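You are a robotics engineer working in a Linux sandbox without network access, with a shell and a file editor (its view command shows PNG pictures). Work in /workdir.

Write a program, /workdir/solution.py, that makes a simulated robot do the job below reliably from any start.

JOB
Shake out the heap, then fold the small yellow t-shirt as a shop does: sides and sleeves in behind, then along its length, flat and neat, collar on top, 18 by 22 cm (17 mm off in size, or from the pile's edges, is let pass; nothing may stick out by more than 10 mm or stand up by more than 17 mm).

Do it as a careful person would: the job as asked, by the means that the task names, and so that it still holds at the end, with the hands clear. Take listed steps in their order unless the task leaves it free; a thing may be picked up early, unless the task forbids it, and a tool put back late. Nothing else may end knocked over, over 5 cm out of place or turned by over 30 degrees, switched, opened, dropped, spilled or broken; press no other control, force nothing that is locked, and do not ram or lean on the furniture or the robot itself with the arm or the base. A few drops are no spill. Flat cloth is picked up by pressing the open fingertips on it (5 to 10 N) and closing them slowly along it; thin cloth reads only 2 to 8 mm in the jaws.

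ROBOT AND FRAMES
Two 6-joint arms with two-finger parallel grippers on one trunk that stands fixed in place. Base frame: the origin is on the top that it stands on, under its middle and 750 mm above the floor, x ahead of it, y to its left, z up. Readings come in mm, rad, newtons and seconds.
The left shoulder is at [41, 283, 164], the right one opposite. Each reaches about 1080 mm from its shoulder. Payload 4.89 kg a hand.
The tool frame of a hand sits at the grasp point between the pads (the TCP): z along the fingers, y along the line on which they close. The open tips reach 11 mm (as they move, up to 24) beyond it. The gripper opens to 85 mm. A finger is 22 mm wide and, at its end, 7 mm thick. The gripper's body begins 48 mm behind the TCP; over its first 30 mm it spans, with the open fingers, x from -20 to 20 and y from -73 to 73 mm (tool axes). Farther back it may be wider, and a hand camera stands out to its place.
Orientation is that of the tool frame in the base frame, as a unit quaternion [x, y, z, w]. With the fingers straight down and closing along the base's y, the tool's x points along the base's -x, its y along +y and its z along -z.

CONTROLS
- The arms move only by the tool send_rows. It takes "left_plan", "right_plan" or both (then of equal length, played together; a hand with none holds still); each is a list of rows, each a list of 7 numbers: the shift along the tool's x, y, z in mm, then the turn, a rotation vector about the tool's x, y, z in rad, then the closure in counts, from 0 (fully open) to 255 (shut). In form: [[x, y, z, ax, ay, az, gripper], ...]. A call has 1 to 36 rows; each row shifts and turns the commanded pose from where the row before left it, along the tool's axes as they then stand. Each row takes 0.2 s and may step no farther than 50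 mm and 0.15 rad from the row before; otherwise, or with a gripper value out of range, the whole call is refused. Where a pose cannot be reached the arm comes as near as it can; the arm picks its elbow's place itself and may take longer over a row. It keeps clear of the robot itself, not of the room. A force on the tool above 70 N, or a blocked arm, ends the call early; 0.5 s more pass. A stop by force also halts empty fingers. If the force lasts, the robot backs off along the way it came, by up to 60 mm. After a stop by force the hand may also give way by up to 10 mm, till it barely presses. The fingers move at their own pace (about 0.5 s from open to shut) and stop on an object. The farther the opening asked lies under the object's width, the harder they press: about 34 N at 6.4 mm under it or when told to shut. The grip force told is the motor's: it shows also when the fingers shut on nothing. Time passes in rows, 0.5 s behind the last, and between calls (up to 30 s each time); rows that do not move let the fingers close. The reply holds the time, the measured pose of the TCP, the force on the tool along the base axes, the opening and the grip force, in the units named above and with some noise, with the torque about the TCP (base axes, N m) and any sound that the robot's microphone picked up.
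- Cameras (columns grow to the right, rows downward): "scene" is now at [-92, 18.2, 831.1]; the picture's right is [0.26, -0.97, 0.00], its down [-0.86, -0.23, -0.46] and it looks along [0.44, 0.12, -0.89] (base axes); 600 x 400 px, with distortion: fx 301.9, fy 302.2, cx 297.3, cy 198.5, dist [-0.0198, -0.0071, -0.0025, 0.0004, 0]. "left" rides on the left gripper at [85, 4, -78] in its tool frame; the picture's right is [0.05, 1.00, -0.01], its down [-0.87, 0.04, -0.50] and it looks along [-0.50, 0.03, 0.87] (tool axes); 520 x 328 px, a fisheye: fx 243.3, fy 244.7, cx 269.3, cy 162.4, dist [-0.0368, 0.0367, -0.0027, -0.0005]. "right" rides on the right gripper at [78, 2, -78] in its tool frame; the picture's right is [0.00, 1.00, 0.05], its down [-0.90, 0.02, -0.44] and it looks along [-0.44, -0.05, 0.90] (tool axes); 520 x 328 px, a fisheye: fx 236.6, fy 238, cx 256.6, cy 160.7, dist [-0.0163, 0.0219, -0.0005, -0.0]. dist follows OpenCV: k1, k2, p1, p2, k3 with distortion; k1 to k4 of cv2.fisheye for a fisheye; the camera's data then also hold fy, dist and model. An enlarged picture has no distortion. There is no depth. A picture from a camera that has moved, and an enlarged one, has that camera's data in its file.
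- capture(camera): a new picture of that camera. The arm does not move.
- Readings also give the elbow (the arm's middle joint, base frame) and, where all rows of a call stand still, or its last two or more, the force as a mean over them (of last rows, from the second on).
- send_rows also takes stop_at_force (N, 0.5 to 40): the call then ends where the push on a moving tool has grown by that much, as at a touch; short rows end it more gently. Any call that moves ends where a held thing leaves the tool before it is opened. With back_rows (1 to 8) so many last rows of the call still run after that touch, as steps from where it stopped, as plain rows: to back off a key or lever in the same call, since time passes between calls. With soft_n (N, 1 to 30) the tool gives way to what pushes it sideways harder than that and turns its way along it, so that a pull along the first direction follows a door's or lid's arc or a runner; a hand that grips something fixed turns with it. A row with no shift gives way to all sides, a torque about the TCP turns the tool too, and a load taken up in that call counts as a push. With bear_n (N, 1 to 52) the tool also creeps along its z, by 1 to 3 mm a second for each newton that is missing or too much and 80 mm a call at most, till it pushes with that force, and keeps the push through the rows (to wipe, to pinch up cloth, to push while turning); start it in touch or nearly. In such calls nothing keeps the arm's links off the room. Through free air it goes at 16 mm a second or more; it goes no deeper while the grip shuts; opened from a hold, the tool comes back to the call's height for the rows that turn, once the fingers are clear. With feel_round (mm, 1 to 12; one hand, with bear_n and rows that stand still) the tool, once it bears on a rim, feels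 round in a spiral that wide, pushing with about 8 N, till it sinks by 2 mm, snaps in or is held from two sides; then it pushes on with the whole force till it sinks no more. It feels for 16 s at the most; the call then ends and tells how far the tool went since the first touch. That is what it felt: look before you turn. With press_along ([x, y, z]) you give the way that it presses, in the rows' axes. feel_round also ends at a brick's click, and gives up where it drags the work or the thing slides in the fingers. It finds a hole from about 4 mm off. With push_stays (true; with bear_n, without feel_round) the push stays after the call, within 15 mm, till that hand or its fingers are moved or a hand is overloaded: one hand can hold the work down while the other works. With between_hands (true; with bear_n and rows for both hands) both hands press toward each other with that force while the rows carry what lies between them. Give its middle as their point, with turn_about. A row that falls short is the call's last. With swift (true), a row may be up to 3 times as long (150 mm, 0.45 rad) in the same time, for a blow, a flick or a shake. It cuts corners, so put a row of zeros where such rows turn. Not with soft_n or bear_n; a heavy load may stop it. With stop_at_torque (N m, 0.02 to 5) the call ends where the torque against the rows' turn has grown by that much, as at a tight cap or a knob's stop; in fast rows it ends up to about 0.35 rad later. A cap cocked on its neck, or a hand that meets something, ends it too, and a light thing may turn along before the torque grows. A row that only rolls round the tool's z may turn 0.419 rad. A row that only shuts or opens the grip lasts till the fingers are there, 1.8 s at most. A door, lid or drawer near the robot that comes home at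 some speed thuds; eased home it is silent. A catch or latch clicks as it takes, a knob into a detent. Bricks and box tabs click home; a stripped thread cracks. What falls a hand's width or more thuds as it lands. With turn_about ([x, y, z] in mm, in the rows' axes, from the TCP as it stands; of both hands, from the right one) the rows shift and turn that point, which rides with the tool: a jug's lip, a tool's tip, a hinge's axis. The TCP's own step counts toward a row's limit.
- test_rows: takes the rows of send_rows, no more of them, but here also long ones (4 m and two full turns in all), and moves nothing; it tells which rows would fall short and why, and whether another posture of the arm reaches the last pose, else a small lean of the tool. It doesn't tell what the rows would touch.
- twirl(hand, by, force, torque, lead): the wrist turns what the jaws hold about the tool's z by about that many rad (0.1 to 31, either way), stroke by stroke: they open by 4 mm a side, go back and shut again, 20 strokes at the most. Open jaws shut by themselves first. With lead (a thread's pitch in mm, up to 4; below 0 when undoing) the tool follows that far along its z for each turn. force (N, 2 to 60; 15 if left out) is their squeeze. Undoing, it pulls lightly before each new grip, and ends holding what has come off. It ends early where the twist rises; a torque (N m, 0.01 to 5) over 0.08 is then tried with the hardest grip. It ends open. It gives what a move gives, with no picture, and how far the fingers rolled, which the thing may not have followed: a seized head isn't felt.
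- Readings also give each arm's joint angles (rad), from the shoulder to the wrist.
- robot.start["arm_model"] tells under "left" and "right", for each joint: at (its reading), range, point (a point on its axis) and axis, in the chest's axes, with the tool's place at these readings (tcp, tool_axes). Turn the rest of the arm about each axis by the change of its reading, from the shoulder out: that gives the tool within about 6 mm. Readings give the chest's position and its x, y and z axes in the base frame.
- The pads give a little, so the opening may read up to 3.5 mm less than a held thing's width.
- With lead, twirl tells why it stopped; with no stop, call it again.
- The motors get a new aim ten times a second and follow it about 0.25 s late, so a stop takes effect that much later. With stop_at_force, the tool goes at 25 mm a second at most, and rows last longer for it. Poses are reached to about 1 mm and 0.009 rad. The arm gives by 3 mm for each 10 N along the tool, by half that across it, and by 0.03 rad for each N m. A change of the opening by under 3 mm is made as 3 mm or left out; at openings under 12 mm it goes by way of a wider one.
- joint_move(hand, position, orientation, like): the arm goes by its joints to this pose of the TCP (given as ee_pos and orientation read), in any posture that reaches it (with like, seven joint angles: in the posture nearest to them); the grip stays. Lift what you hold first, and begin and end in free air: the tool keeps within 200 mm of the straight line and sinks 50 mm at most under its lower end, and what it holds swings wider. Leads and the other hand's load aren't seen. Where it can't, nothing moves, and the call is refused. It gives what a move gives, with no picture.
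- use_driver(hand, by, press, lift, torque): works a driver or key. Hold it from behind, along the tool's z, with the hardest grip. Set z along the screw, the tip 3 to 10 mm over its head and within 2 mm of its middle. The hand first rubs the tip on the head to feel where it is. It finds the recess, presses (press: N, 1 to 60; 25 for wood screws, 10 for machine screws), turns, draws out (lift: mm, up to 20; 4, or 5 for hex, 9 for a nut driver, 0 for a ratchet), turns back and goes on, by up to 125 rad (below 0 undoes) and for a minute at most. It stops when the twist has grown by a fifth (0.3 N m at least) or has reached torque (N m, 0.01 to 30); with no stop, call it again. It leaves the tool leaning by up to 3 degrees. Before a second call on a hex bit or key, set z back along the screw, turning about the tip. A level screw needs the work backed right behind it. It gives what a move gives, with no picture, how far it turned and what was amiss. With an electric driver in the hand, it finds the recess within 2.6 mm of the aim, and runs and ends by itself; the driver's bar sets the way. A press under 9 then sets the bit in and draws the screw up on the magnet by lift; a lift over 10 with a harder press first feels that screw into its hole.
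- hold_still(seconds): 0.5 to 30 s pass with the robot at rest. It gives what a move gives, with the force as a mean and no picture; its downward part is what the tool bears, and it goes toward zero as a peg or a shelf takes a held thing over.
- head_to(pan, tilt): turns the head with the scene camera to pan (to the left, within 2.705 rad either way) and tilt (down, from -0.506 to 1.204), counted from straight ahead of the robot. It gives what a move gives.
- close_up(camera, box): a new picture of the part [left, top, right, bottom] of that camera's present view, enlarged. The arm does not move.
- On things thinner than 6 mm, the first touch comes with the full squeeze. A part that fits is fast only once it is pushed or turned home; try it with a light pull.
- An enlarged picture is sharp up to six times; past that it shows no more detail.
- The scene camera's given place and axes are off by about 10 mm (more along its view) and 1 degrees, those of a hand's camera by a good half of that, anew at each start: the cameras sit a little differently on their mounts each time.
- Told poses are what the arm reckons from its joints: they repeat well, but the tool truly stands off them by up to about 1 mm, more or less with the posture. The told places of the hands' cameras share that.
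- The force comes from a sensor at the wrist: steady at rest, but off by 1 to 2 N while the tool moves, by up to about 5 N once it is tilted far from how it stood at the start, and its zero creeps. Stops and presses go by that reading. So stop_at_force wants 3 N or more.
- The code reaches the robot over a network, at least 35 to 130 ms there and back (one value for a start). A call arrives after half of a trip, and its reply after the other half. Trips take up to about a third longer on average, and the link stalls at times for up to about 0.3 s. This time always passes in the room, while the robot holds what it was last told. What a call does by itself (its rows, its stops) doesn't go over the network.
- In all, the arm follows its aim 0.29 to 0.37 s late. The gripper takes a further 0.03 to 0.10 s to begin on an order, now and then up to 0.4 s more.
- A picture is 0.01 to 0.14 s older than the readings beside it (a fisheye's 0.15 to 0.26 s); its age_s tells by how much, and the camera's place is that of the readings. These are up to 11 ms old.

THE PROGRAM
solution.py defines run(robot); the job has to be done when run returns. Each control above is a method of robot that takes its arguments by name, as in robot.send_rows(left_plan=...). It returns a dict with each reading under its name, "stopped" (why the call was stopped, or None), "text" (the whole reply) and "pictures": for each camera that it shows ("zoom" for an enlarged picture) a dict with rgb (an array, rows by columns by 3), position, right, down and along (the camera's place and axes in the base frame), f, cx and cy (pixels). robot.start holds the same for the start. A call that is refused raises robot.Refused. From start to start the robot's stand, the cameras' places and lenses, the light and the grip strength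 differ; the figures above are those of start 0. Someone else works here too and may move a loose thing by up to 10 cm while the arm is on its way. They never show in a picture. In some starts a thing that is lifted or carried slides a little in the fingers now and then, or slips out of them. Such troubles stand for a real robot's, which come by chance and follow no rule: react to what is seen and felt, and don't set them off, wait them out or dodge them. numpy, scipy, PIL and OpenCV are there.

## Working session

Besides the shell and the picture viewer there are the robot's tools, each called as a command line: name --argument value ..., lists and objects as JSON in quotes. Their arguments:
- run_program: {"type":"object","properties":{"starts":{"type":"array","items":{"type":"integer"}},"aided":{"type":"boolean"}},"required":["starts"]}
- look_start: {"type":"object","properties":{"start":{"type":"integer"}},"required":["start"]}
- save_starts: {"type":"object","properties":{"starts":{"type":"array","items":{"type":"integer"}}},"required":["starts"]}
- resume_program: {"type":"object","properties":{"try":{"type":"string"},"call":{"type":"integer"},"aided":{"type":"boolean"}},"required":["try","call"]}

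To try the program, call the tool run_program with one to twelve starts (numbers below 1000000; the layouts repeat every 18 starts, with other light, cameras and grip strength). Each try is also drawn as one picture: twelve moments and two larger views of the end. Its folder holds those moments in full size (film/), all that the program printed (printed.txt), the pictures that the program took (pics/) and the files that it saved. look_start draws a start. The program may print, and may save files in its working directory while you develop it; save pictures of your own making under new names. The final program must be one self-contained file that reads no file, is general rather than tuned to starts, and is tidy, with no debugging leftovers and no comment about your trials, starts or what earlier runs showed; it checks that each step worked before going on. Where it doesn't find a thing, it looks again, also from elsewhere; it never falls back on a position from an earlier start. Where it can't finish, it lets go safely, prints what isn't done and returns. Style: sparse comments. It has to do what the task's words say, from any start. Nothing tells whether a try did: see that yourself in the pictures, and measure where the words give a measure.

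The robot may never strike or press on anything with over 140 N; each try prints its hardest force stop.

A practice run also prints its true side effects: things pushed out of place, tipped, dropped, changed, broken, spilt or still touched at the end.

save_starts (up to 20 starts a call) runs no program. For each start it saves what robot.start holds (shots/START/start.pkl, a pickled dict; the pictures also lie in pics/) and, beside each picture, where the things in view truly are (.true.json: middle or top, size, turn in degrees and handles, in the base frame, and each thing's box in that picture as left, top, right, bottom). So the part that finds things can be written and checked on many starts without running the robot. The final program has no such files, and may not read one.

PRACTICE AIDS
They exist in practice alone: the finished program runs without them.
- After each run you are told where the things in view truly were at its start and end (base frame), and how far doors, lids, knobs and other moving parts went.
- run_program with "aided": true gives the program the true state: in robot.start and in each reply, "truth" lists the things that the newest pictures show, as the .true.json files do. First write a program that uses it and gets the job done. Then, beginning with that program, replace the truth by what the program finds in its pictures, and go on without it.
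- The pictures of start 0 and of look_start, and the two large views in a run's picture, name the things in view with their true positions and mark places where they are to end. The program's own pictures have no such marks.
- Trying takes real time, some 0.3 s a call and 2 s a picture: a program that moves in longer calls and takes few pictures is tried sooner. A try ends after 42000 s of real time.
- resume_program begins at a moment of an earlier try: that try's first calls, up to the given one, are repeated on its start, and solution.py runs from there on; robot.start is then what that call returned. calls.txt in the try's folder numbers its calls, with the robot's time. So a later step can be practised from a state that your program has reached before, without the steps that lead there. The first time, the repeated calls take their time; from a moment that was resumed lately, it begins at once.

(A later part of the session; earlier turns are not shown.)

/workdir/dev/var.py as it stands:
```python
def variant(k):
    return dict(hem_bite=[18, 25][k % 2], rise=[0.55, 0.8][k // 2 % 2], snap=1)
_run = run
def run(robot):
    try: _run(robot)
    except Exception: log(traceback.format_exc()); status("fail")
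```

```bash
cd /workdir; ls; ls dev runs; cat dev/build.sh; wc -l dev/*.py; cat dev/a_core.py
```

```text
dev
m1.png
m2.png
pics
runs
shots
solution.py
start0
dev:
a_core.py
b_shirt.py
base.py
build.sh
c_bench.py
cam.py
d_job.py
dbg.py
draw.py
e1.py
e2.py
e3.py
e4.py
ecommon.py
fake.py
kin.py
mont.py
old_core.py
t1.py
util.py
var.py

runs:
002_start1
003_start0
004_start1
004_start10
004_start13
004_start16
004_start2
004_start3
004_start4
004_start5
004_start6
004_start7
004_start8
004_start9
006_start0
006_start2
006_start3
006_start9
007_start2
008_start2
cd /workdir; cat dev/a_core.py dev/b_shirt.py dev/c_bench.py dev/d_job.py dev/draw.py dev/dbg.py dev/var.py > solution.py
  423 dev/a_core.py
  203 dev/b_shirt.py
   46 dev/base.py
  244 dev/c_bench.py
   19 dev/cam.py
  354 dev/d_job.py
   33 dev/dbg.py
   20 dev/draw.py
   17 dev/e1.py
   16 dev/e2.py
   68 dev/e3.py
   40 dev/e4.py
   28 dev/ecommon.py
   41 dev/fake.py
   40 dev/kin.py
   17 dev/mont.py
  316 dev/old_core.py
   24 dev/t1.py
    8 dev/util.py
    6 dev/var.py
 1963 total
"""Shakes a heaped t-shirt out and folds it as a shop does."""
import itertools

import cv2
import numpy as np
from scipy import ndimage
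from scipy.optimize import least_squares
from scipy.spatial import cKDTree
from scipy.spatial.transform import Rotation as Rot

HANDS = ("left", "right")
OTHER = {"left": "right", "right": "left"}
SIDE = {"left": 1.0, "right": -1.0}
ROW_TIME = 0.2
MOST_ROWS = 36
FULL_OPENING = 85.0
TIP = 24.0
UP = np.array([0.0, 0.0, 1.0])


class Setback(Exception):
    """A step did not work; the shirt is put down and looked at again."""


def unit(v):
    v = np.asarray(v, float)
    return v / max(np.linalg.norm(v), 1e-9)


def norm(v):
    return np.linalg.norm(v, axis=-1)


def perp(v):
    return np.array([-v[1], v[0]])


def heading(angle):
    return np.array([np.cos(angle), np.sin(angle)])


def angle_of(v):
    return float(np.arctan2(v[1], v[0]))


def wrap(angle, period=2 * np.pi):
    return (angle + period / 2) % period - period / 2


def at(xy, z):
    return np.array([xy[0], xy[1], z], float)


def spaced(polygon, step):
    """Points at even steps round a closed polygon."""
    ring = np.vstack([polygon, polygon[:1]])
    run = np.r_[0, np.cumsum(norm(np.diff(ring, axis=0)))]
    marks = np.linspace(0, run[-1], max(int(run[-1] / step), 8), endpoint=False)
    return np.stack([np.interp(marks, run, column) for column in ring.T], 1)


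# ---------------------------------------------------------------- arms

YAW, LEAN, OPENING, SECONDS = 3, slice(4, 6), 6, 7
MAST = np.linspace([10.0, 0.0, 0.0], [-40.0, 0.0, 850.0], 18)
MAST_RADIUS = 50.0


def pose(xy, z, yaw, lean=(0.0, 0.0), opening=0.0, seconds=0.0):
    """Fingertips at (xy, z), closing at right angles to `yaw`.

    `lean` (rad) points the fingers that way from straight down; `seconds` is the least time to get there.
    """
    return np.array([xy[0], xy[1], z, yaw, lean[0], lean[1], opening, seconds], float)


def moved(old, by=(0.0, 0.0), up=0.0, opening=None, seconds=0.0):
    return pose(old[:2] + by, old[2] + up, old[YAW], old[LEAN], old[OPENING] if opening is None else opening, seconds)


def tool_frames(poses):
    """TCP places and turns of an array of poses."""
    swing = Rot.from_rotvec(np.stack([poses[:, 5], -poses[:, 4], np.zeros(len(poses))], 1))
    turns = swing * Rot.from_rotvec(poses[:, YAW, None] * UP) * Rot.from_quat([0, 1, 0, 0])
    return poses[:, :3] - turns.apply(TIP * UP), turns


class Arm:
    """Joint angles and a hull of spheres for the elbow-up posture."""

    UPPER, FORE, ASIDE, WRIST, HAND = 425.0, 392.0, 134.0, 100.0, 242.0
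    HAND_SPHERES = np.array([(0, 0, -265, 46), (0, 0, -210, 44), (0, 0, -160, 42), (0, 0, -110, 42),
                             (0, 42, -65, 26), (0, -42, -65, 26), (0, 0, -25, 28), (0, 0, 8, 18),
                             (82, 0, -88, 28), (58, 0, -112, 20)], float)

    def __init__(self, hand, model, chest):
        self.side = SIDE[hand]
        self.base = np.array(model["point"][0]) + chest
        self.range = np.array(model["range"])[[0, 1, 3, 6]]

    def bearing(self, xy):
        reach = np.asarray(xy)[..., :2] - self.base[:2]
        aside = np.arcsin(np.minimum(self.ASIDE / norm(reach), 1))
        return np.arctan2(reach[..., 1], reach[..., 0]) + self.side * aside

    def posture(self, poses):
        """Gives the least room (rad) to any joint's end, and the spheres' middles and radii."""
        tcp, turns = tool_frames(poses)
        axes = turns.as_matrix()
        wrist = tcp - self.HAND * axes[:, :, 2]
        bearing = self.bearing(wrist)
        out = np.stack([np.cos(bearing), np.sin(bearing), 0 * bearing], 1)
        across = np.cross(UP, out)
        link = np.cross(axes[:, :, 2], across)
        square = norm(link)
        link /= square[:, None]
        knuckle = wrist - self.WRIST * link
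        r, h = ((knuckle - self.base) * out).sum(1), knuckle[:, 2] - self.base[2]
        bend = np.arccos(np.clip((r * r + h * h - self.UPPER ** 2 - self.FORE ** 2) / (2 * self.UPPER * self.FORE), -1, 1))
        lift = np.arctan2(r, h) - np.arctan2(self.FORE * np.sin(bend), self.UPPER + self.FORE * np.cos(bend))
        roll = np.arctan2((np.cross(axes[:, :, 2], link) * axes[:, :, 0]).sum(1), -(link * axes[:, :, 0]).sum(1))
        roll = poses[:, YAW] - bearing + wrap(roll - poses[:, YAW] + bearing)
        angles = np.stack([bearing, lift, bend, roll], 1)
        room = min((angles - self.range[:, 0]).min(), (self.range[:, 1] - angles).min(),
                   bend.min() - 0.35, square.min() - 0.4, (r.min() - 60) / 300)

        inward = -self.side * across
        shoulder = self.base + self.ASIDE * inward
        elbow = shoulder + self.UPPER * (np.sin(lift)[:, None] * out + np.cos(lift)[:, None] * UP)
        links = [(self.base + 0 * inward, shoulder + 15 * inward, 3, 62), (shoulder, elbow, 8, 54),
                 (elbow + 15 * inward, elbow - self.ASIDE * inward, 3, 62),
                 (elbow - self.ASIDE * inward, knuckle - self.ASIDE * inward, 8, 48),
                 (knuckle - self.ASIDE * inward, knuckle, 3, 48), (knuckle - 20 * link, wrist, 3, 46)]
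        middles = [a + s * (b - a) for a, b, count, _ in links for s in np.linspace(0, 1, count)]
        middles += [tcp + axes @ sphere[:3] for sphere in self.HAND_SPHERES]
        radii = [radius for _, _, count, radius in links for _ in range(count)] + list(self.HAND_SPHERES[:, 3])
        return room, np.stack(middles, 1), np.array(radii)


def gap(middles_a, radii_a, middles_b, radii_b):
    squares = ((middles_a ** 2).sum(-1)[:, :, None] + (middles_b ** 2).sum(-1)[:, None]
               - 2 * middles_a @ middles_b.transpose(0, 2, 1))
    return (np.sqrt(np.maximum(squares.min(0), 0)) - radii_a[:, None] - radii_b).min()


class Rig:
    """Moves the hands along ways: for each hand, an equally long list of poses."""

    def __init__(self, robot):
        self.robot = robot
        self.reading = robot.start
        chest = np.array(robot.start["chest position"])
        self.arm = {h: Arm(h, robot.start["arm_model"][h], chest) for h in HANDS}
        self.pose = {h: self.measured(h) for h in HANDS}

    def measured(self, hand):
        turn = Rot.from_quat(self.reading[hand + "_orientation"])
        along = turn.apply(UP)
        tip = self.reading[hand + "_ee_pos"] + TIP * along
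        lean = unit(along[:2]) * np.arccos(np.clip(-along[2], -1, 1))
        yaw = angle_of((Rot.from_rotvec([-lean[1], lean[0], 0]) * turn).apply([-1, 0, 0]))
        joints = self.reading[hand + "_joint angles"]
        wound = SIDE[hand] * (joints[6] - joints[0])
        return pose(tip, tip[2], wound + wrap(yaw - wound), lean, min(self.width(hand), FULL_OPENING))

    def force(self, hand):
        return np.array(self.reading[hand + "_ft_force"], float)

    def width(self, hand):
        return self.reading[hand + "_width"]

    def room(self, ways, start=None):
        """How far (about mm) the ways keep from joint ends and from the robot itself; under 0 they can't be gone."""
        start = start or self.pose
        count = len(next(iter(ways.values())))
        steps = np.linspace(0, count, 3 * count + 1)[1:]
        hulls, least = [], np.inf
        for h in HANDS:
            keys = np.array([start[h], *ways.get(h, [start[h]] * count)])
            poses = np.stack([np.interp(steps, np.arange(count + 1), column) for column in keys.T], 1)
            joint_room, middles, radii = self.arm[h].posture(poses)
            hand = len(Arm.HAND_SPHERES)
            least = min(least, 300 * (joint_room - 0.05),
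                        gap(middles, radii, MAST[None], np.full(len(MAST), MAST_RADIUS)) - 15,
                        gap(middles[:, -hand:], radii[-hand:], middles[:, :11], radii[:11]) - 15)
            if least < 0:
                return least
            hulls += [middles, radii]
        return min(least, gap(*hulls) - 15)

    def rows(self, hand, poses):
        poses = np.array([self.pose[hand], *poses])
        tcp, turns = tool_frames(poses)
        back = turns[:-1].inv()
        closure = np.clip(np.round(255 * (1 - poses[1:, OPENING] / FULL_OPENING)), 0, 255)
        return np.column_stack([back.apply(np.diff(tcp, axis=0)), (back * turns[1:]).as_rotvec(), closure]).tolist()

    def play(self, paths, **options):
        """Sends one pose a row; tells why the call was stopped, if it was."""
        for first in range(0, len(next(iter(paths.values()))), MOST_ROWS):
            part = {h: path[first:first + MOST_ROWS] for h, path in paths.items()}
            self.reading = self.robot.send_rows(**{h + "_plan": self.rows(h, p) for h, p in part.items()}, **options)
            stopped = self.reading["stopped"]
            for h, poses in part.items():
                aim, got = moved(poses[-1]), self.measured(h)
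                astray = norm(got[:3] - aim[:3]) > 12 or abs(wrap(got[YAW] - aim[YAW])) > 0.1
                if astray and "bear_n" not in options:
                    stopped = stopped or f"the {h} hand fell short of its aim"
                self.pose[h] = aim
            if stopped or "bear_n" in options:
                for h in part:
                    self.pose[h] = moved(self.measured(h), opening=self.pose[h][OPENING])
            if stopped:
                return stopped
        return None

    def go(self, ways, speed=240.0, spin=1.8, ramp=0.3, **options):
        """Spreads the ways over rows, easing in and out."""
        keys = {h: np.array([self.pose[h], *way]) for h, way in ways.items()}
        spans = 1e-3
        for k in keys.values():
            d = np.diff(k, axis=0)
            for seconds in (norm(d[:, :3]) / speed, norm(d[:, 3:6]) / spin, k[1:, SECONDS]):
                spans = np.maximum(spans, seconds)
        marks = np.r_[0, np.cumsum(spans)]
        count = int(np.ceil((marks[-1] + min(ramp, marks[-1])) / ROW_TIME - 1e-6))
        middle = (np.arange(count) + 0.5) * ROW_TIME
        pace = np.minimum(1, np.minimum(middle, middle[::-1]) / max(ramp, 1e-3))
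        times = np.cumsum(pace) / pace.sum() * marks[-1]
        paths = {h: np.stack([np.interp(times, marks, column) for column in k.T], 1) for h, k in keys.items()}
        rows = np.vstack([self.rows(h, path) for h, path in paths.items()])
        if norm(rows[:, :3]).max() > 49.5 or norm(rows[:, 3:6]).max() > 0.148:
            options["swift"] = True
        stopped = self.play(paths, **options)
        if stopped and not ("stop_at_force" in options and "force" in stopped):
            raise Setback(stopped)
        return stopped


# ---------------------------------------------------------------- pictures

def project(pic, points):
    d = np.asarray(points, float) - pic["position"]
    depth = np.maximum(d @ pic["along"], 1e-6)
    a, b = d @ pic["right"] / depth, d @ pic["down"] / depth
    k = pic.get("dist")
    if k is not None and pic.get("model") == "fisheye":
        r = np.hypot(a, b) + 1e-12
        t = np.arctan(r)
        gain = t * (1 + k[0] * t ** 2 + k[1] * t ** 4 + k[2] * t ** 6 + k[3] * t ** 8) / r
        a, b = a * gain, b * gain
    elif k is not None:
        r2 = np.minimum(a * a + b * b, 3.0)
        gain = 1 + k[0] * r2 + k[1] * r2 ** 2 + k[4] * r2 ** 3
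        a, b = (a * gain + 2 * k[2] * a * b + k[3] * (r2 + 2 * a * a),
                b * gain + k[2] * (r2 + 2 * b * b) + 2 * k[3] * a * b)
    return np.stack([pic["f"] * a + pic["cx"], pic.get("fy", pic["f"]) * b + pic["cy"]], -1)


def ray(pic, pixels):
    """Sight lines of an enlarged (undistorted) picture."""
    pixels = np.asarray(pixels, float)
    a = (pixels[..., :1] - pic["cx"]) / pic["f"]
    b = (pixels[..., 1:] - pic["cy"]) / pic.get("fy", pic["f"])
    return pic["along"] + a * pic["right"] + b * pic["down"]


def on_plane(pic, pixels, point, normal=UP):
    d = ray(pic, pixels)
    return pic["position"] + d * (((point - pic["position"]) @ normal) / (d @ normal))[..., None]


class Grid:
    """A map of the table seen from above: x grows upward, y to the left."""

    def __init__(self, cell, x=(-250.0, 900.0), y=(-700.0, 700.0)):
        self.cell = cell
        self.corner = np.array([x[1], y[1]])
        self.xy = np.stack(np.meshgrid(np.arange(x[1], x[0], -cell), np.arange(y[1], y[0], -cell),
                                       indexing="ij"), -1)
        self.shape = self.xy.shape[:2]

    def pixel(self, xy):
        return ((self.corner - np.asarray(xy)[..., :2]) / self.cell)[..., ::-1]

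    def place(self, pixels):
        return self.corner - np.asarray(pixels, float)[..., ::-1] * self.cell

    def view(self, pic, z):
        uv = project(pic, np.dstack([self.xy, np.full(self.shape, z)])).astype(np.float32)
        return cv2.remap(np.ascontiguousarray(pic["rgb"]), uv[..., 0], uv[..., 1], cv2.INTER_LINEAR)

    def sample(self, field, xy):
        uv = self.pixel(xy)
        flat = uv.reshape(-1, 2)
        return ndimage.map_coordinates(field, [flat[:, 1], flat[:, 0]], order=1, mode="nearest").reshape(uv.shape[:-1])

    def fill(self, polygon):
        mask = np.zeros(self.shape, np.uint8)
        cv2.fillPoly(mask, [np.round(self.pixel(polygon) * 16).astype(np.int32)], 1, shift=4)
        return mask > 0

    def depth(self, mask):
        """Distance to the mask's edge in mm, negative outside."""
        inside = cv2.distanceTransform(mask.astype(np.uint8), cv2.DIST_L2, 5)
        outside = cv2.distanceTransform((~mask).astype(np.uint8), cv2.DIST_L2, 5)
        return np.where(mask, inside - 0.5, 0.5 - outside) * self.cell

    def outline(self, mask):
        contours, _ = cv2.findContours(mask.astype(np.uint8), cv2.RETR_EXTERNAL, cv2.CHAIN_APPROX_NONE)
        return self.place(max(contours, key=cv2.contourArea)[:, 0])


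def channels(rgb, blur):
    return cv2.split(cv2.GaussianBlur(rgb.astype(np.float32), (0, 0), blur) + 6)


def yellowness(rgb, blur=0.7):
    r, _, b = (c + 60 * np.clip((c - 206) / 55, 0, 1) ** 3 for c in channels(rgb, blur))  # undoes the glare
    return (r - b) / (r + b)


def greenness(rgb, blur=1.5):
    r, g, b = channels(rgb, blur)
    return (2 * g - r - b) / (2 * g + r + b)


def disc(radius):
    return cv2.getStructuringElement(cv2.MORPH_ELLIPSE, (2 * int(radius) + 1,) * 2)


def opened(mask, radius):
    return cv2.morphologyEx(mask.astype(np.uint8), cv2.MORPH_OPEN, disc(radius)) > 0


def closed(mask, radius):
    return cv2.morphologyEx(mask.astype(np.uint8), cv2.MORPH_CLOSE, disc(radius)) > 0


def main_blob(mask, within):
    """The connected part of the mask that covers most of `within`."""
    labels, count = ndimage.label(mask)
    sizes = np.bincount(labels[within], minlength=count + 1)
    sizes[0] = 0
    return (labels == sizes.argmax()) & (sizes.max() > 0)


def find_table(pic, z):
    """The table top as a convex polygon, and its yellowness."""
    grid = Grid(4.0)
    rgb = grid.view(pic, z)
    green, yellow, seen = greenness(rgb), yellowness(rgb), rgb.any(2)
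    reach = norm(grid.xy)
    near = seen & (reach > 90) & (reach < 260)
    tone = np.median(yellow[near])
    cloth = yellow > tone + 0.16
    level = np.median(green[near & ~cloth])
    floor = np.percentile(green[seen & ~cloth & (grid.xy[..., 0] > 300)], 20)
    top = (green > floor + 0.55 * (level - floor)) & seen & (yellow > tone - 0.1)
    top = main_blob(opened(closed(opened(top | cloth, 2), 2), 9), near)
    return cv2.convexHull(grid.outline(top).astype(np.float32))[:, 0].astype(float), tone


def local_mean(values, mask, sigma):
    weight = cv2.GaussianBlur(mask.astype(np.float32), (0, 0), sigma)
    total = cv2.GaussianBlur((values * mask).astype(np.float32), (0, 0), sigma)
    return (total + 1e-3 * values[mask].mean()) / (weight + 1e-3)


def find_cloth(rgb, tone, within):
    """The yellow thing that covers most of `within`, its edge set halfway between cloth and table."""
    yellow = yellowness(rgb)
    rough = main_blob(closed(opened((yellow > tone + 0.16) & (rgb[..., 0] > 25), 1), 2), within)
    core = cv2.erode(rough.astype(np.uint8), disc(2)) > 0
    if core.sum() < 50:
        return np.zeros_like(rough)
    near = cv2.dilate(rough.astype(np.uint8), disc(3)) > 0
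    bare = ~near & (np.abs(yellow - tone) < 0.16) & rgb.any(2)
    r, _, b = channels(rgb, 0.5)
    excess = r - b * local_mean(r / b, bare, 6)
    fine = core | (near & (excess > 0.5 * local_mean(excess, core, 3)))
    return ndimage.binary_fill_holes(main_blob(opened(fine, 1), core))


def find_print(rgb, cloth, least):
    """The pixels of the chest print: a patch within the cloth that is not yellow."""
    inner = cv2.erode(cloth.astype(np.uint8), disc(2)) > 0
    if not inner.any():
        return inner
    r, g, b = channels(rgb, 0.7)
    blue, red = np.log(b / g), np.log(r / g)
    blue, red = blue - np.median(blue[inner]), red - np.median(red[inner])
    patch = opened(inner & ((blue > 0.55) | ((red > 0.3) & (blue > 0.2))), 1)
    patch = main_blob(closed(patch, 4), inner)
    coloured = patch & (((red > 0.3) & (blue > 0.2)) | (b > 1.05 * g))
    return patch & (coloured.sum() >= least)


def fingertip_offset(pic, tcp, turn):
    """By how many pixels the shut fingertips show off the place where they should."""
    def block(x, y, z):
        corners = [(i * x, j * y, k) for i in (-1, 1) for j in (-1, 1) for k in z]
        return cv2.convexHull(np.round((project(pic, tcp + turn.apply(corners)) - tip + half) * 16).astype(np.int32))

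    tip = project(pic, tcp + turn.apply(TIP * UP))
    scale = pic["f"] / norm(tcp - pic["position"])
    half = int(32 * scale)
    pads, backs = np.zeros((2, 2 * half + 1, 2 * half + 1), np.uint8)
    cv2.fillConvexPoly(pads, block(11, 6.5, (-14, TIP)), 1, shift=4)
    cv2.fillConvexPoly(backs, block(7.5, 13, (-40, 19.5)), 1, shift=4)
    shape = pads | backs
    rim = cv2.dilate(shape, disc(6 * scale)) - shape
    pattern = (shape / shape.sum() - rim / rim.sum()).astype(np.float32)
    green = greenness(pic["rgb"], 0.8)
    r, g, b = channels(pic["rgb"], 0.8)
    v, u = np.indices(green.shape)
    around = np.hypot(u - tip[0], v - tip[1]) < 70 * scale
    table = np.percentile(green[around], 70)
    steel = np.percentile(green[around], 8)
    grey = np.clip((table - green) / (table - steel), 0, 1).astype(np.float32)
    match = np.where(around, cv2.filter2D(grey, -1, pattern), -1)
    row, column = np.unravel_index(match.argmax(), match.shape)
    return np.array([column, row]) - tip, match.max()
```

```bash
cd /workdir; cat dev/b_shirt.py dev/c_bench.py
```

```text
# ---------------------------------------------------------------- the shirt's outline

# Half of the flat pattern in mm: across from the middle, and up from the hem.
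HALF = np.array([(146, 0), (148, 120), (150, 242), (186, 228), (236, 308), (130, 372), (49, 416)], float)
PATTERN = np.vstack([HALF, [(0, 402)], HALF[::-1] * (-1, 1), [(0, 0)]])
HEM, WAIST, ARMPIT, CUFF_LOW, CUFF_TOP, SHOULDER, NECK = range(7)
NAPE = 7
PATTERN_MIDDLE = np.array([0.0, 215.0])
PRINT_AT = np.array([0.0, 250.0])
STEP = 8.0


def vertex(part, side):
    return part if side > 0 else 2 * NAPE - part


def turned(points, angle):
    c, s = np.cos(angle), np.sin(angle)
    return points @ np.array([[c, s], [-s, c]])


def area_of(polygon):
    return cv2.contourArea(polygon.astype(np.float32), True)


def normals_of(ring, span=1):
    along = np.roll(ring, -span, 0) - np.roll(ring, span, 0)
    return along[:, ::-1] * (1, -1) / np.maximum(norm(along), 1e-9)[:, None]


def edge_weights():
    """Rows that mix the pattern's vertices into evenly spaced points of its edge."""
    run = np.r_[0, np.cumsum(norm(np.roll(PATTERN, -1, 0) - PATTERN))]
    marks = np.arange(STEP / 2, run[-1], STEP)
    return np.stack([np.interp(marks, run, np.r_[column, column[0]]) for column in np.eye(len(PATTERN))], 1)


def stiffness():
    """Inverse covariance of the vertices' shifts: the body warps smoothly, the sleeves more freely."""
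    apart = norm(PATTERN[:, None] - PATTERN)
    cuff = (np.abs(PATTERN[:, 0]) > 170).astype(float)
    spread = (30 ** 2 * np.exp(-(apart / 450) ** 2) + 7 ** 2 * np.exp(-(apart / 130) ** 2)
              + 14 ** 2 * np.outer(cuff, cuff) * (apart < 150) + np.diag(4 ** 2 + 9 ** 2 * cuff))
    return np.kron(np.linalg.inv(spread), np.eye(2))


EDGE = edge_weights()
STIFFNESS = stiffness()


class Sight:
    """The shirt as it lies in one picture."""

    def __init__(self, grid, rgb, mask):
        self.grid, self.rgb, self.mask = grid, rgb, mask
        self.depth = grid.depth(mask)
        ring = ndimage.gaussian_filter1d(grid.outline(mask), 1.0, axis=0, mode="wrap")
        ring = spaced(ring if area_of(ring) > 0 else ring[::-1], STEP / 2)
        self.normals = normals_of(ring, 2)
        self.ring = ring + self.normals * grid.cell / 2
        self.middle = grid.xy[mask].mean(0)
        self.cover = mask.sum() * grid.cell ** 2 / area_of(PATTERN)
        patch = find_print(rgb, mask, 120 / grid.cell ** 2)
        self.print = grid.xy[patch].mean(0) if patch.any() else None

    def inside(self, points):
        return self.grid.sample(self.depth, points)

    def nearest(self, point, depth):
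        """The closest place that lies so deep within the outline."""
        places = self.grid.xy[self.depth >= min(depth, self.depth.max())]
        return places[norm(places - point).argmin()]

    def creases(self):
        """Long straight stretches of the outline, as (point, inward normal)."""
        found = []
        for angle in np.radians(np.arange(0, 360, 2)):
            out = heading(angle)
            reach = self.ring @ out
            on = (reach > reach.max() - 22) & (self.normals @ out > 0.9)
            if on.sum() * STEP / 2 > 90:
                level = np.median(reach[on])
                found.append((np.exp(-((reach[on] - level) / 6) ** 2).sum(), angle, level))
        kept = []
        for _, angle, level in sorted(found, reverse=True):
            if all(abs(wrap(angle - other)) > 0.4 for other, _ in kept):
                kept.append((angle, level))
        return [(heading(angle) * (level + 3), -heading(angle)) for angle, level in kept[:4]]


def mirrored(points, vectors, crease):
    """Folds what lies beyond the crease back over it."""
    if crease is None:
        return points, vectors, np.zeros(points.shape[:-1], bool)
    origin, inward = crease
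    depth = (points - origin) @ inward
    over = depth < 0
    return (points - 2 * (depth * over)[..., None] * inward,
            vectors - 2 * ((vectors @ inward) * over)[..., None] * inward, over)


class Fit:
    """The pattern, flat or folded once, bent to match an outline."""

    def __init__(self, sight, place, angle, crease):
        self.sight, self.crease = sight, crease
        self.rigid = turned(PATTERN - PATTERN_MIDDLE, angle) + place
        self.flat = self.rigid.copy()
        ring, normals = sight.ring[::2], sight.normals[::2]
        on_crease = np.zeros(len(ring), bool)
        if crease is not None:
            on_crease = ((ring - crease[0]) @ crease[1] < 16) & (normals @ crease[1] < -0.75)
        seen = np.hstack([ring, 22 * normals])
        for slack in (30, 22, 16, 12, 10):
            self.bend(seen[~on_crease], slack)
        points, outward, _ = self.edge()
        marks = np.hstack([points, 22 * outward])
        misses = cKDTree(marks).query(seen)[0]
        polygon = self.flat.astype(np.float32)
        for i in np.flatnonzero(on_crease):
            misses[i] = min(misses[i], 4 + max(0, -cv2.pointPolygonTest(polygon, tuple(ring[i]), True)))
        shift = (self.flat - self.rigid).ravel()
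        self.matched = cKDTree(seen).query(marks)[0] < 14
        self.misfit = (STEP * (1 - np.exp(-(misses / 15) ** 2)).sum()
                       + STEP * np.clip((-sight.inside(points) - 4) / 12, 0, 2).sum() + 4 * shift @ STIFFNESS @ shift)
        if sight.print is not None:
            expected = mirrored(turned(PRINT_AT - PATTERN_MIDDLE, angle) + place, np.zeros(2), crease)[0]
            self.misfit += 3 * np.clip(norm(expected - sight.print) - 35, 0, 100)

    def edge(self):
        points = EDGE @ self.flat
        return mirrored(points, normals_of(points), self.crease)

    def bend(self, seen, slack):
        points, outward, _ = self.edge()
        apart, index = cKDTree(np.hstack([points, 22 * outward])).query(seen)
        errors = ((seen[:, :2] - points[index]) * outward[index]).sum(1)
        weights = np.exp(-(apart / (1.5 * slack)) ** 2)
        depth = self.sight.inside(points)
        off = np.flatnonzero(depth < -3)
        index, errors = np.r_[index, off], np.r_[errors, depth[off]]
        weights = np.r_[weights, np.exp(-(depth[off] / (2.5 * slack)) ** 2)] / 8 ** 2
        J = (EDGE[index][:, :, None] * normals_of(EDGE @ self.flat)[index][:, None]).reshape(len(index), -1)
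        shift = (self.flat - self.rigid).ravel()
        step = np.linalg.solve((J.T * weights) @ J + STIFFNESS, (J.T * weights) @ errors - STIFFNESS @ shift)
        self.flat = self.flat + step.reshape(-1, 2)

    def point(self, part, side):
        return mirrored(self.flat[vertex(part, side)], np.zeros(2), self.crease)[0]

    def edge_at(self, spot):
        """Place and outward normal of the edge nearest to a spot of the pattern."""
        points, outward, _ = self.edge()
        i = norm(EDGE @ PATTERN - spot).argmin()
        return points[i], outward[i]

    def shows(self, spot, radius):
        """The share of the pattern's edge round that spot which is seen in the outline."""
        return self.matched[norm(EDGE @ PATTERN - spot) < radius].mean()

    def single(self, spot):
        """Whether no other part of the shirt lies on or under the edge at that spot."""
        if self.crease is None:
            return True
        point = (EDGE @ self.flat)[norm(EDGE @ PATTERN - spot).argmin()]
        twin = point - 2 * ((point - self.crease[0]) @ self.crease[1]) * self.crease[1]
        near_crease = norm(twin - point) < 30
        return near_crease or cv2.pointPolygonTest(self.flat.astype(np.float32), tuple(twin), True) < -30


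def rough_poses(sight, crease, count=6):
    """Promising (place, angle) of the pattern, by sliding its edge over the outline unfolded at the crease."""
    cell, bins, span, pad = 8.0, 24, 34, 36
    steps = np.arange(-span - pad, span + pad + 1) * cell
    places = sight.middle + np.stack(np.meshgrid(steps, steps, indexing="ij"), -1)
    usable = np.ones(len(sight.ring), bool)
    if crease is not None:
        usable = ((sight.ring - crease[0]) @ crease[1] > 16) | (sight.normals @ crease[1] > -0.75)
    folded = mirrored(places, places, crease)[0]
    apart, index = cKDTree(sight.ring[usable]).query(folded, distance_upper_bound=50)
    facing = mirrored(places, np.vstack([sight.normals[usable], (0, 0)])[index], crease)[1]
    outside = np.clip((-sight.inside(folded) - 12) / 25, 0, 1.5)
    maps = [(np.exp(-(apart / 16) ** 2) * np.maximum(facing @ heading(2 * np.pi * b / bins), 0) ** 4
             - outside).astype(np.float32) for b in range(bins)]
    edge = (EDGE @ PATTERN - PATTERN_MIDDLE)[::2]
    angles = np.radians(np.arange(0, 360, 6))
    scores = np.zeros((len(angles), 2 * span + 1, 2 * span + 1), np.float32)
    for score, angle in zip(scores, angles):
        points = turned(edge, angle)
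        outward = normals_of(points)
        which = np.round(np.arctan2(outward[:, 1], outward[:, 0]) * bins / (2 * np.pi)).astype(int) % bins
        for (i, j), b in zip(np.round(points / cell).astype(int) + pad, which):
            score += maps[b][i:i + 2 * span + 1, j:j + 2 * span + 1]
    peaks = np.argwhere(scores == ndimage.maximum_filter(scores, (5, 9, 9), mode=("wrap", "nearest", "nearest")))
    peaks = peaks[np.argsort(-scores[tuple(peaks.T)])[:count]]
    return [(places[i + pad, j + pad], angles[a]) for a, i, j in peaks]


def best_fit(sight, creases):
    fits = [Fit(sight, place, angle, crease) for crease in creases for place, angle in rough_poses(sight, crease)]
    return min(fits, key=lambda fit: fit.misfit + 40 * (fit.crease is not None))


# ---------------------------------------------------------------- the work place

HEAD_TILT = 1.0
TRAVEL = 380.0
PRESS = 6.0
HELD = 1.2


class Grip:
    """A pinch that ends at `spot`; the open fingers stand `offset` from it."""

    def __init__(self, spot, yaw, opening=36.0, offset=None):
        self.spot, self.yaw, self.opening = np.asarray(spot, float), yaw, opening
        self.offset = 5 * heading(yaw) if offset is None else offset

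    @classmethod
    def at_edge(cls, edge, outward, bite):
        """The inner finger stays put `bite` within the edge while the outer one sweeps the edge up to it."""
        opening = bite + 9
        return cls(edge - bite * outward, angle_of(perp(outward)), opening, outward * (opening / 2 - 2))

    def facing(self, yaw):
        return Grip(self.spot, yaw, self.opening, self.offset)

    def way(self, table):
        start = self.spot + self.offset
        return [pose(start, table + 120, self.yaw, opening=self.opening),
                pose(start, table + 20, self.yaw, opening=self.opening),
                pose(start, table + 4, self.yaw, opening=self.opening, seconds=0.3)]


class Bench:
    """The table, the camera over it, and the basic things that the hands do there."""

    def __init__(self, robot):
        self.robot = robot
        self.rig = Rig(robot)
        self.grid = Grid(2.0, (-120.0, 860.0), (-600.0, 600.0))
        self.correction = np.zeros(6)
        self.z = 0.0
        self.camera = self.top = self.brink = self.tone = self.free = None
        self.rest = {h: pose((410, SIDE[h] * 190), 340, -SIDE[h] * 0.8, opening=36) for h in HANDS}
        self.aside = {h: pose((420, SIDE[h] * 430), 340, -SIDE[h] * 0.8, opening=36) for h in HANDS}

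    def corrected(self, pic, correction=None):
        correction = self.correction if correction is None else correction
        turn = Rot.from_rotvec(correction[:3])
        axes = {name: turn.apply(pic[name]) for name in ("right", "down", "along")}
        return {**pic, **axes, "position": pic["position"] + correction[3:]}

    def overview(self):
        self.camera = self.corrected(self.robot.capture(camera="scene")["pictures"]["scene"])
        return self.camera

    def enlarged(self, points, margin):
        uv = project(self.camera, points).reshape(-1, 2)
        height, width = self.camera["rgb"].shape[:2]
        low = np.clip(uv.min(0) - margin, 0, (width - 20, height - 20))
        high = np.clip(uv.max(0) + margin, low + 20, (width, height))
        reply = self.robot.close_up(camera="scene", box=[int(v) for v in (*low, *high)])
        note_truth(reply)  #D
        return self.corrected(reply["pictures"]["zoom"])

    def map_table(self, pic):
        polygon, self.tone = find_table(pic, self.z)
        self.top = self.grid.fill(polygon)
        self.brink = self.grid.depth(self.top)
        xy = self.grid.xy
        free = self.top & (norm(xy) > 70) & ~((xy[..., 0] < 100) & (np.abs(xy[..., 1]) < 40))
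        for h, arm in self.rig.arm.items():
            free &= np.abs(xy - arm.base[:2]).max(-1) > 100
            _, middles, radii = arm.posture(self.rest[h][None])
            for middle, radius in zip(middles[0], radii):
                gain = (pic["position"][2] - self.z) / max(pic["position"][2] - middle[2], 1)
                if gain < 2:
                    shadow = pic["position"] + gain * (middle - pic["position"])
                    free &= norm(xy - shadow[:2]) > gain * radius
        self.free = self.grid.depth(free)

    def on_table(self, spot):
        return self.grid.sample(self.brink, spot) > 12

    def survey(self):
        """Finds the table, its height by touch, and the camera's true place from the fingertips."""
        self.robot.head_to(pan=0.0, tilt=HEAD_TILT)
        self.rig.go({h: [moved(self.rest[h], opening=0)] for h in HANDS}, TRAVEL)
        first = self.overview()
        self.map_table(first)
        marks, heights, tried = [], [], []
        for _ in range(3):
            for lift, wish in ((140, (170, 150)), (45, (500, 260))):
                marks += self.show_fingertips(lift, wish, tried)
            heights += self.touch_table()
            self.park(opening=0)
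            lowest = sorted(heights)[:2]
            if len(marks) >= 3 and len(lowest) == 2 and lowest[1] - lowest[0] < 2.5:
                break
        if not heights:
            raise Setback("the table's top was not felt")
        self.z = float(np.mean([z for z in heights if z < min(heights) + 2.5]))

        def errors(c):
            seen = [(project(self.corrected(pic, c), tip) - pixel) * norm(tip - pic["position"]) / pic["f"]
                    for pic, tip, pixel in marks]
            return np.concatenate([c[:3] / 0.02, c[3:] / 12, *seen])

        self.correction = least_squares(errors, np.zeros(6), x_scale=[0.01] * 3 + [10] * 3, loss="soft_l1", f_scale=2).x
        log("survey", heights, np.round(self.correction, 4).tolist(), errors(self.correction)[6:])  #D
        self.map_table(self.corrected(first))

    def show_fingertips(self, lift, wish, tried):
        pic = self.overview()
        cloth = find_cloth(self.grid.view(pic, self.z), self.tone, self.top)
        clear = np.minimum(self.free, -self.grid.depth(cloth) - (70 if lift < 100 else 0))
        eye = pic["position"]
        backs = self.grid.xy[::10, ::10][clear[::10, ::10] > 40]
        spots = backs + (eye[:2] - backs) * lift / eye[2]
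        ways = {}
        for h in HANDS:
            for spot in spots[np.argsort(norm(spots - np.multiply(wish, (1, SIDE[h]))))][:200]:
                toward = unit(eye[:2] - spot)
                shown = pose(spot, lift, angle_of(-toward), 0.45 * toward)
                way = [moved(shown, up=160 - lift), shown]
                if all(norm(spot - old) > 30 for old in tried) and self.rig.room({**ways, h: way}) > 10:
                    ways[h] = way
                    tried.append(spot)
                    break
        if ways:
            self.rig.go(ways, TRAVEL)
        marks = []
        for h in ways:
            tcp = np.array(self.rig.reading[h + "_ee_pos"])
            turn = Rot.from_quat(self.rig.reading[h + "_orientation"])
            tip = tcp + turn.apply(TIP * UP)
            zoom = self.enlarged(tip, 34)
            offset, match = fingertip_offset(zoom, tcp, turn)
            log("tip", h, tip, offset, match)  #D
            if match > 0.45:
                marks.append((zoom, tip, project(zoom, tip) + offset))
        return marks

    def touch_table(self):
        rig, heights = self.rig, []
        for h in HANDS:
            if rig.pose[h][2] < 100:
                rig.go({h: [pose(rig.pose[h], 20, rig.pose[h][YAW])]})
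                if rig.go({h: [moved(rig.pose[h], up=-45)]}, 12, ramp=0, stop_at_force=4) and rig.pose[h][2] < 15:
                    heights.append(float(rig.pose[h][2]))
        return heights

    def park(self, opening=36.0):
        rig = self.rig
        if any(norm(rig.pose[h][:3] - self.rest[h][:3]) > 5 for h in HANDS):
            rig.go({h: [moved(rig.pose[h], up=max(self.z + 130 - rig.pose[h][2], 0)), moved(self.rest[h], opening=opening)]
                    for h in HANDS}, TRAVEL)

    def look(self, thickness=3.0):
        """Parks the hands and finds the shirt; if it isn't seen, looks again with the arms swung aside."""
        self.park()
        for _ in range(2):
            rough = find_cloth(self.grid.view(self.overview(), self.z), self.tone, self.top)
            if rough.sum() * self.grid.cell ** 2 > 6000:
                ring = self.grid.outline(rough)
                pic = self.enlarged(np.column_stack([ring, np.full(len(ring), self.z)]), 10)
                rgb = self.grid.view(pic, self.z + thickness)
                mask = find_cloth(rgb, self.tone, self.top)
                if mask.sum() > 0.8 * rough.sum():
                    keep(self, pic)  #D
                    return Sight(self.grid, rgb, mask)
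            self.rig.go({h: [self.aside[h]] for h in HANDS}, TRAVEL)
        raise Setback("the shirt is not in sight")

    def with_idle(self, ways):
        """Sends a hand that has no way of its own aside."""
        count = len(next(iter(ways.values())))
        return {h: ways.get(h, [self.aside[h]] * count) for h in HANDS}

    def share_out(self, grips, then):
        """Gives each grip a hand and a turn of the wrist, so that the ways `then(hand -> index, grip)` can follow."""
        best = (0.0, None, None)
        for hands in ([(h,) for h in HANDS] if len(grips) == 1 else [HANDS, HANDS[::-1]]):
            choices = []
            for h, grip in zip(hands, grips):
                bearing = self.rig.arm[h].bearing(grip.spot)
                twist = wrap(grip.yaw - bearing, np.pi)
                choices.append([grip.facing(bearing + t) for t in (twist, twist - np.copysign(np.pi, twist))])
            for chosen in itertools.product(*choices):
                held = dict(zip(hands, chosen))
                after = then(held)
                room = self.rig.room(self.with_idle({h: held[h].way(self.z)[::2] + after[h] for h in held}), self.rest)
                effort = sum(abs(g.yaw - self.rest[h][YAW]) + norm(g.spot - self.rest[h][:2]) / 300 for h, g in held.items())
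                score = min(room, 30) * (1 - 0.04 * effort)
                if score > best[0]:
                    best = (score, held, after)
        return best

    def pinch(self, held, by_touch=False):
        rig = self.rig
        if by_touch:
            rig.go(self.with_idle({h: [moved(g.way(self.z)[0], up=20), moved(g.way(self.z)[1], up=15)]
                                   for h, g in held.items()}), TRAVEL)
            rig.go({h: g.way(self.z)[2:] for h, g in held.items()}, 25, ramp=0, stop_at_force=PRESS)
        else:
            rig.go(self.with_idle({h: g.way(self.z) for h, g in held.items()}), TRAVEL)
        status("down")  #D
        shut = [0, 0.25, 0.5, 0.75, 1]
        stopped = rig.play({h: [moved(rig.pose[h], -s * g.offset, opening=(1 - s) * g.opening) for s in shut]
                            for h, g in held.items()}, bear_n=PRESS)
        status("pinched")  #D
        if stopped:
            raise Setback(stopped)
        self.check_hold(held)

    def check_hold(self, hands):
        for h in hands:
            if self.rig.width(h) < HELD:
                raise Setback(f"the {h} hand holds no cloth")

    def let_go(self, hands, opening=30.0):
        """Opens, draws back along the fingers and parks."""
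        rig, ways = self.rig, {}
        for h in HANDS:
            now = rig.pose[h]
            if h in hands:
                back, up = -unit(now[LEAN]) * np.sin(norm(now[LEAN])), np.cos(norm(now[LEAN]))
                loose = moved(now, 3 * back, 4 + norm(back) * opening / 2, opening, 0.3)
                clear = moved(loose, 45 * back, 45 * up, seconds=0.3)
                ways[h] = [loose, moved(loose, 4 * back, 4 * up, seconds=0.3), clear, moved(clear, up=80), self.rest[h]]
            else:
                ways[h] = [now] * 4 + [self.rest[h]]
        rig.go(ways, TRAVEL)
        status("let go")  #D

    def put_down(self):
        """Lowers whatever is still held onto the table and lets go."""
        rig = self.rig
        holding = [h for h in HANDS if rig.pose[h][OPENING] < 1 and rig.width(h) >= HELD]
        try:
            if holding:
                rig.go({h: [moved(rig.pose[h], up=min(self.z + 90 - rig.pose[h][2], 1))] for h in holding})
        finally:
            self.let_go(HANDS, 50.0)
```

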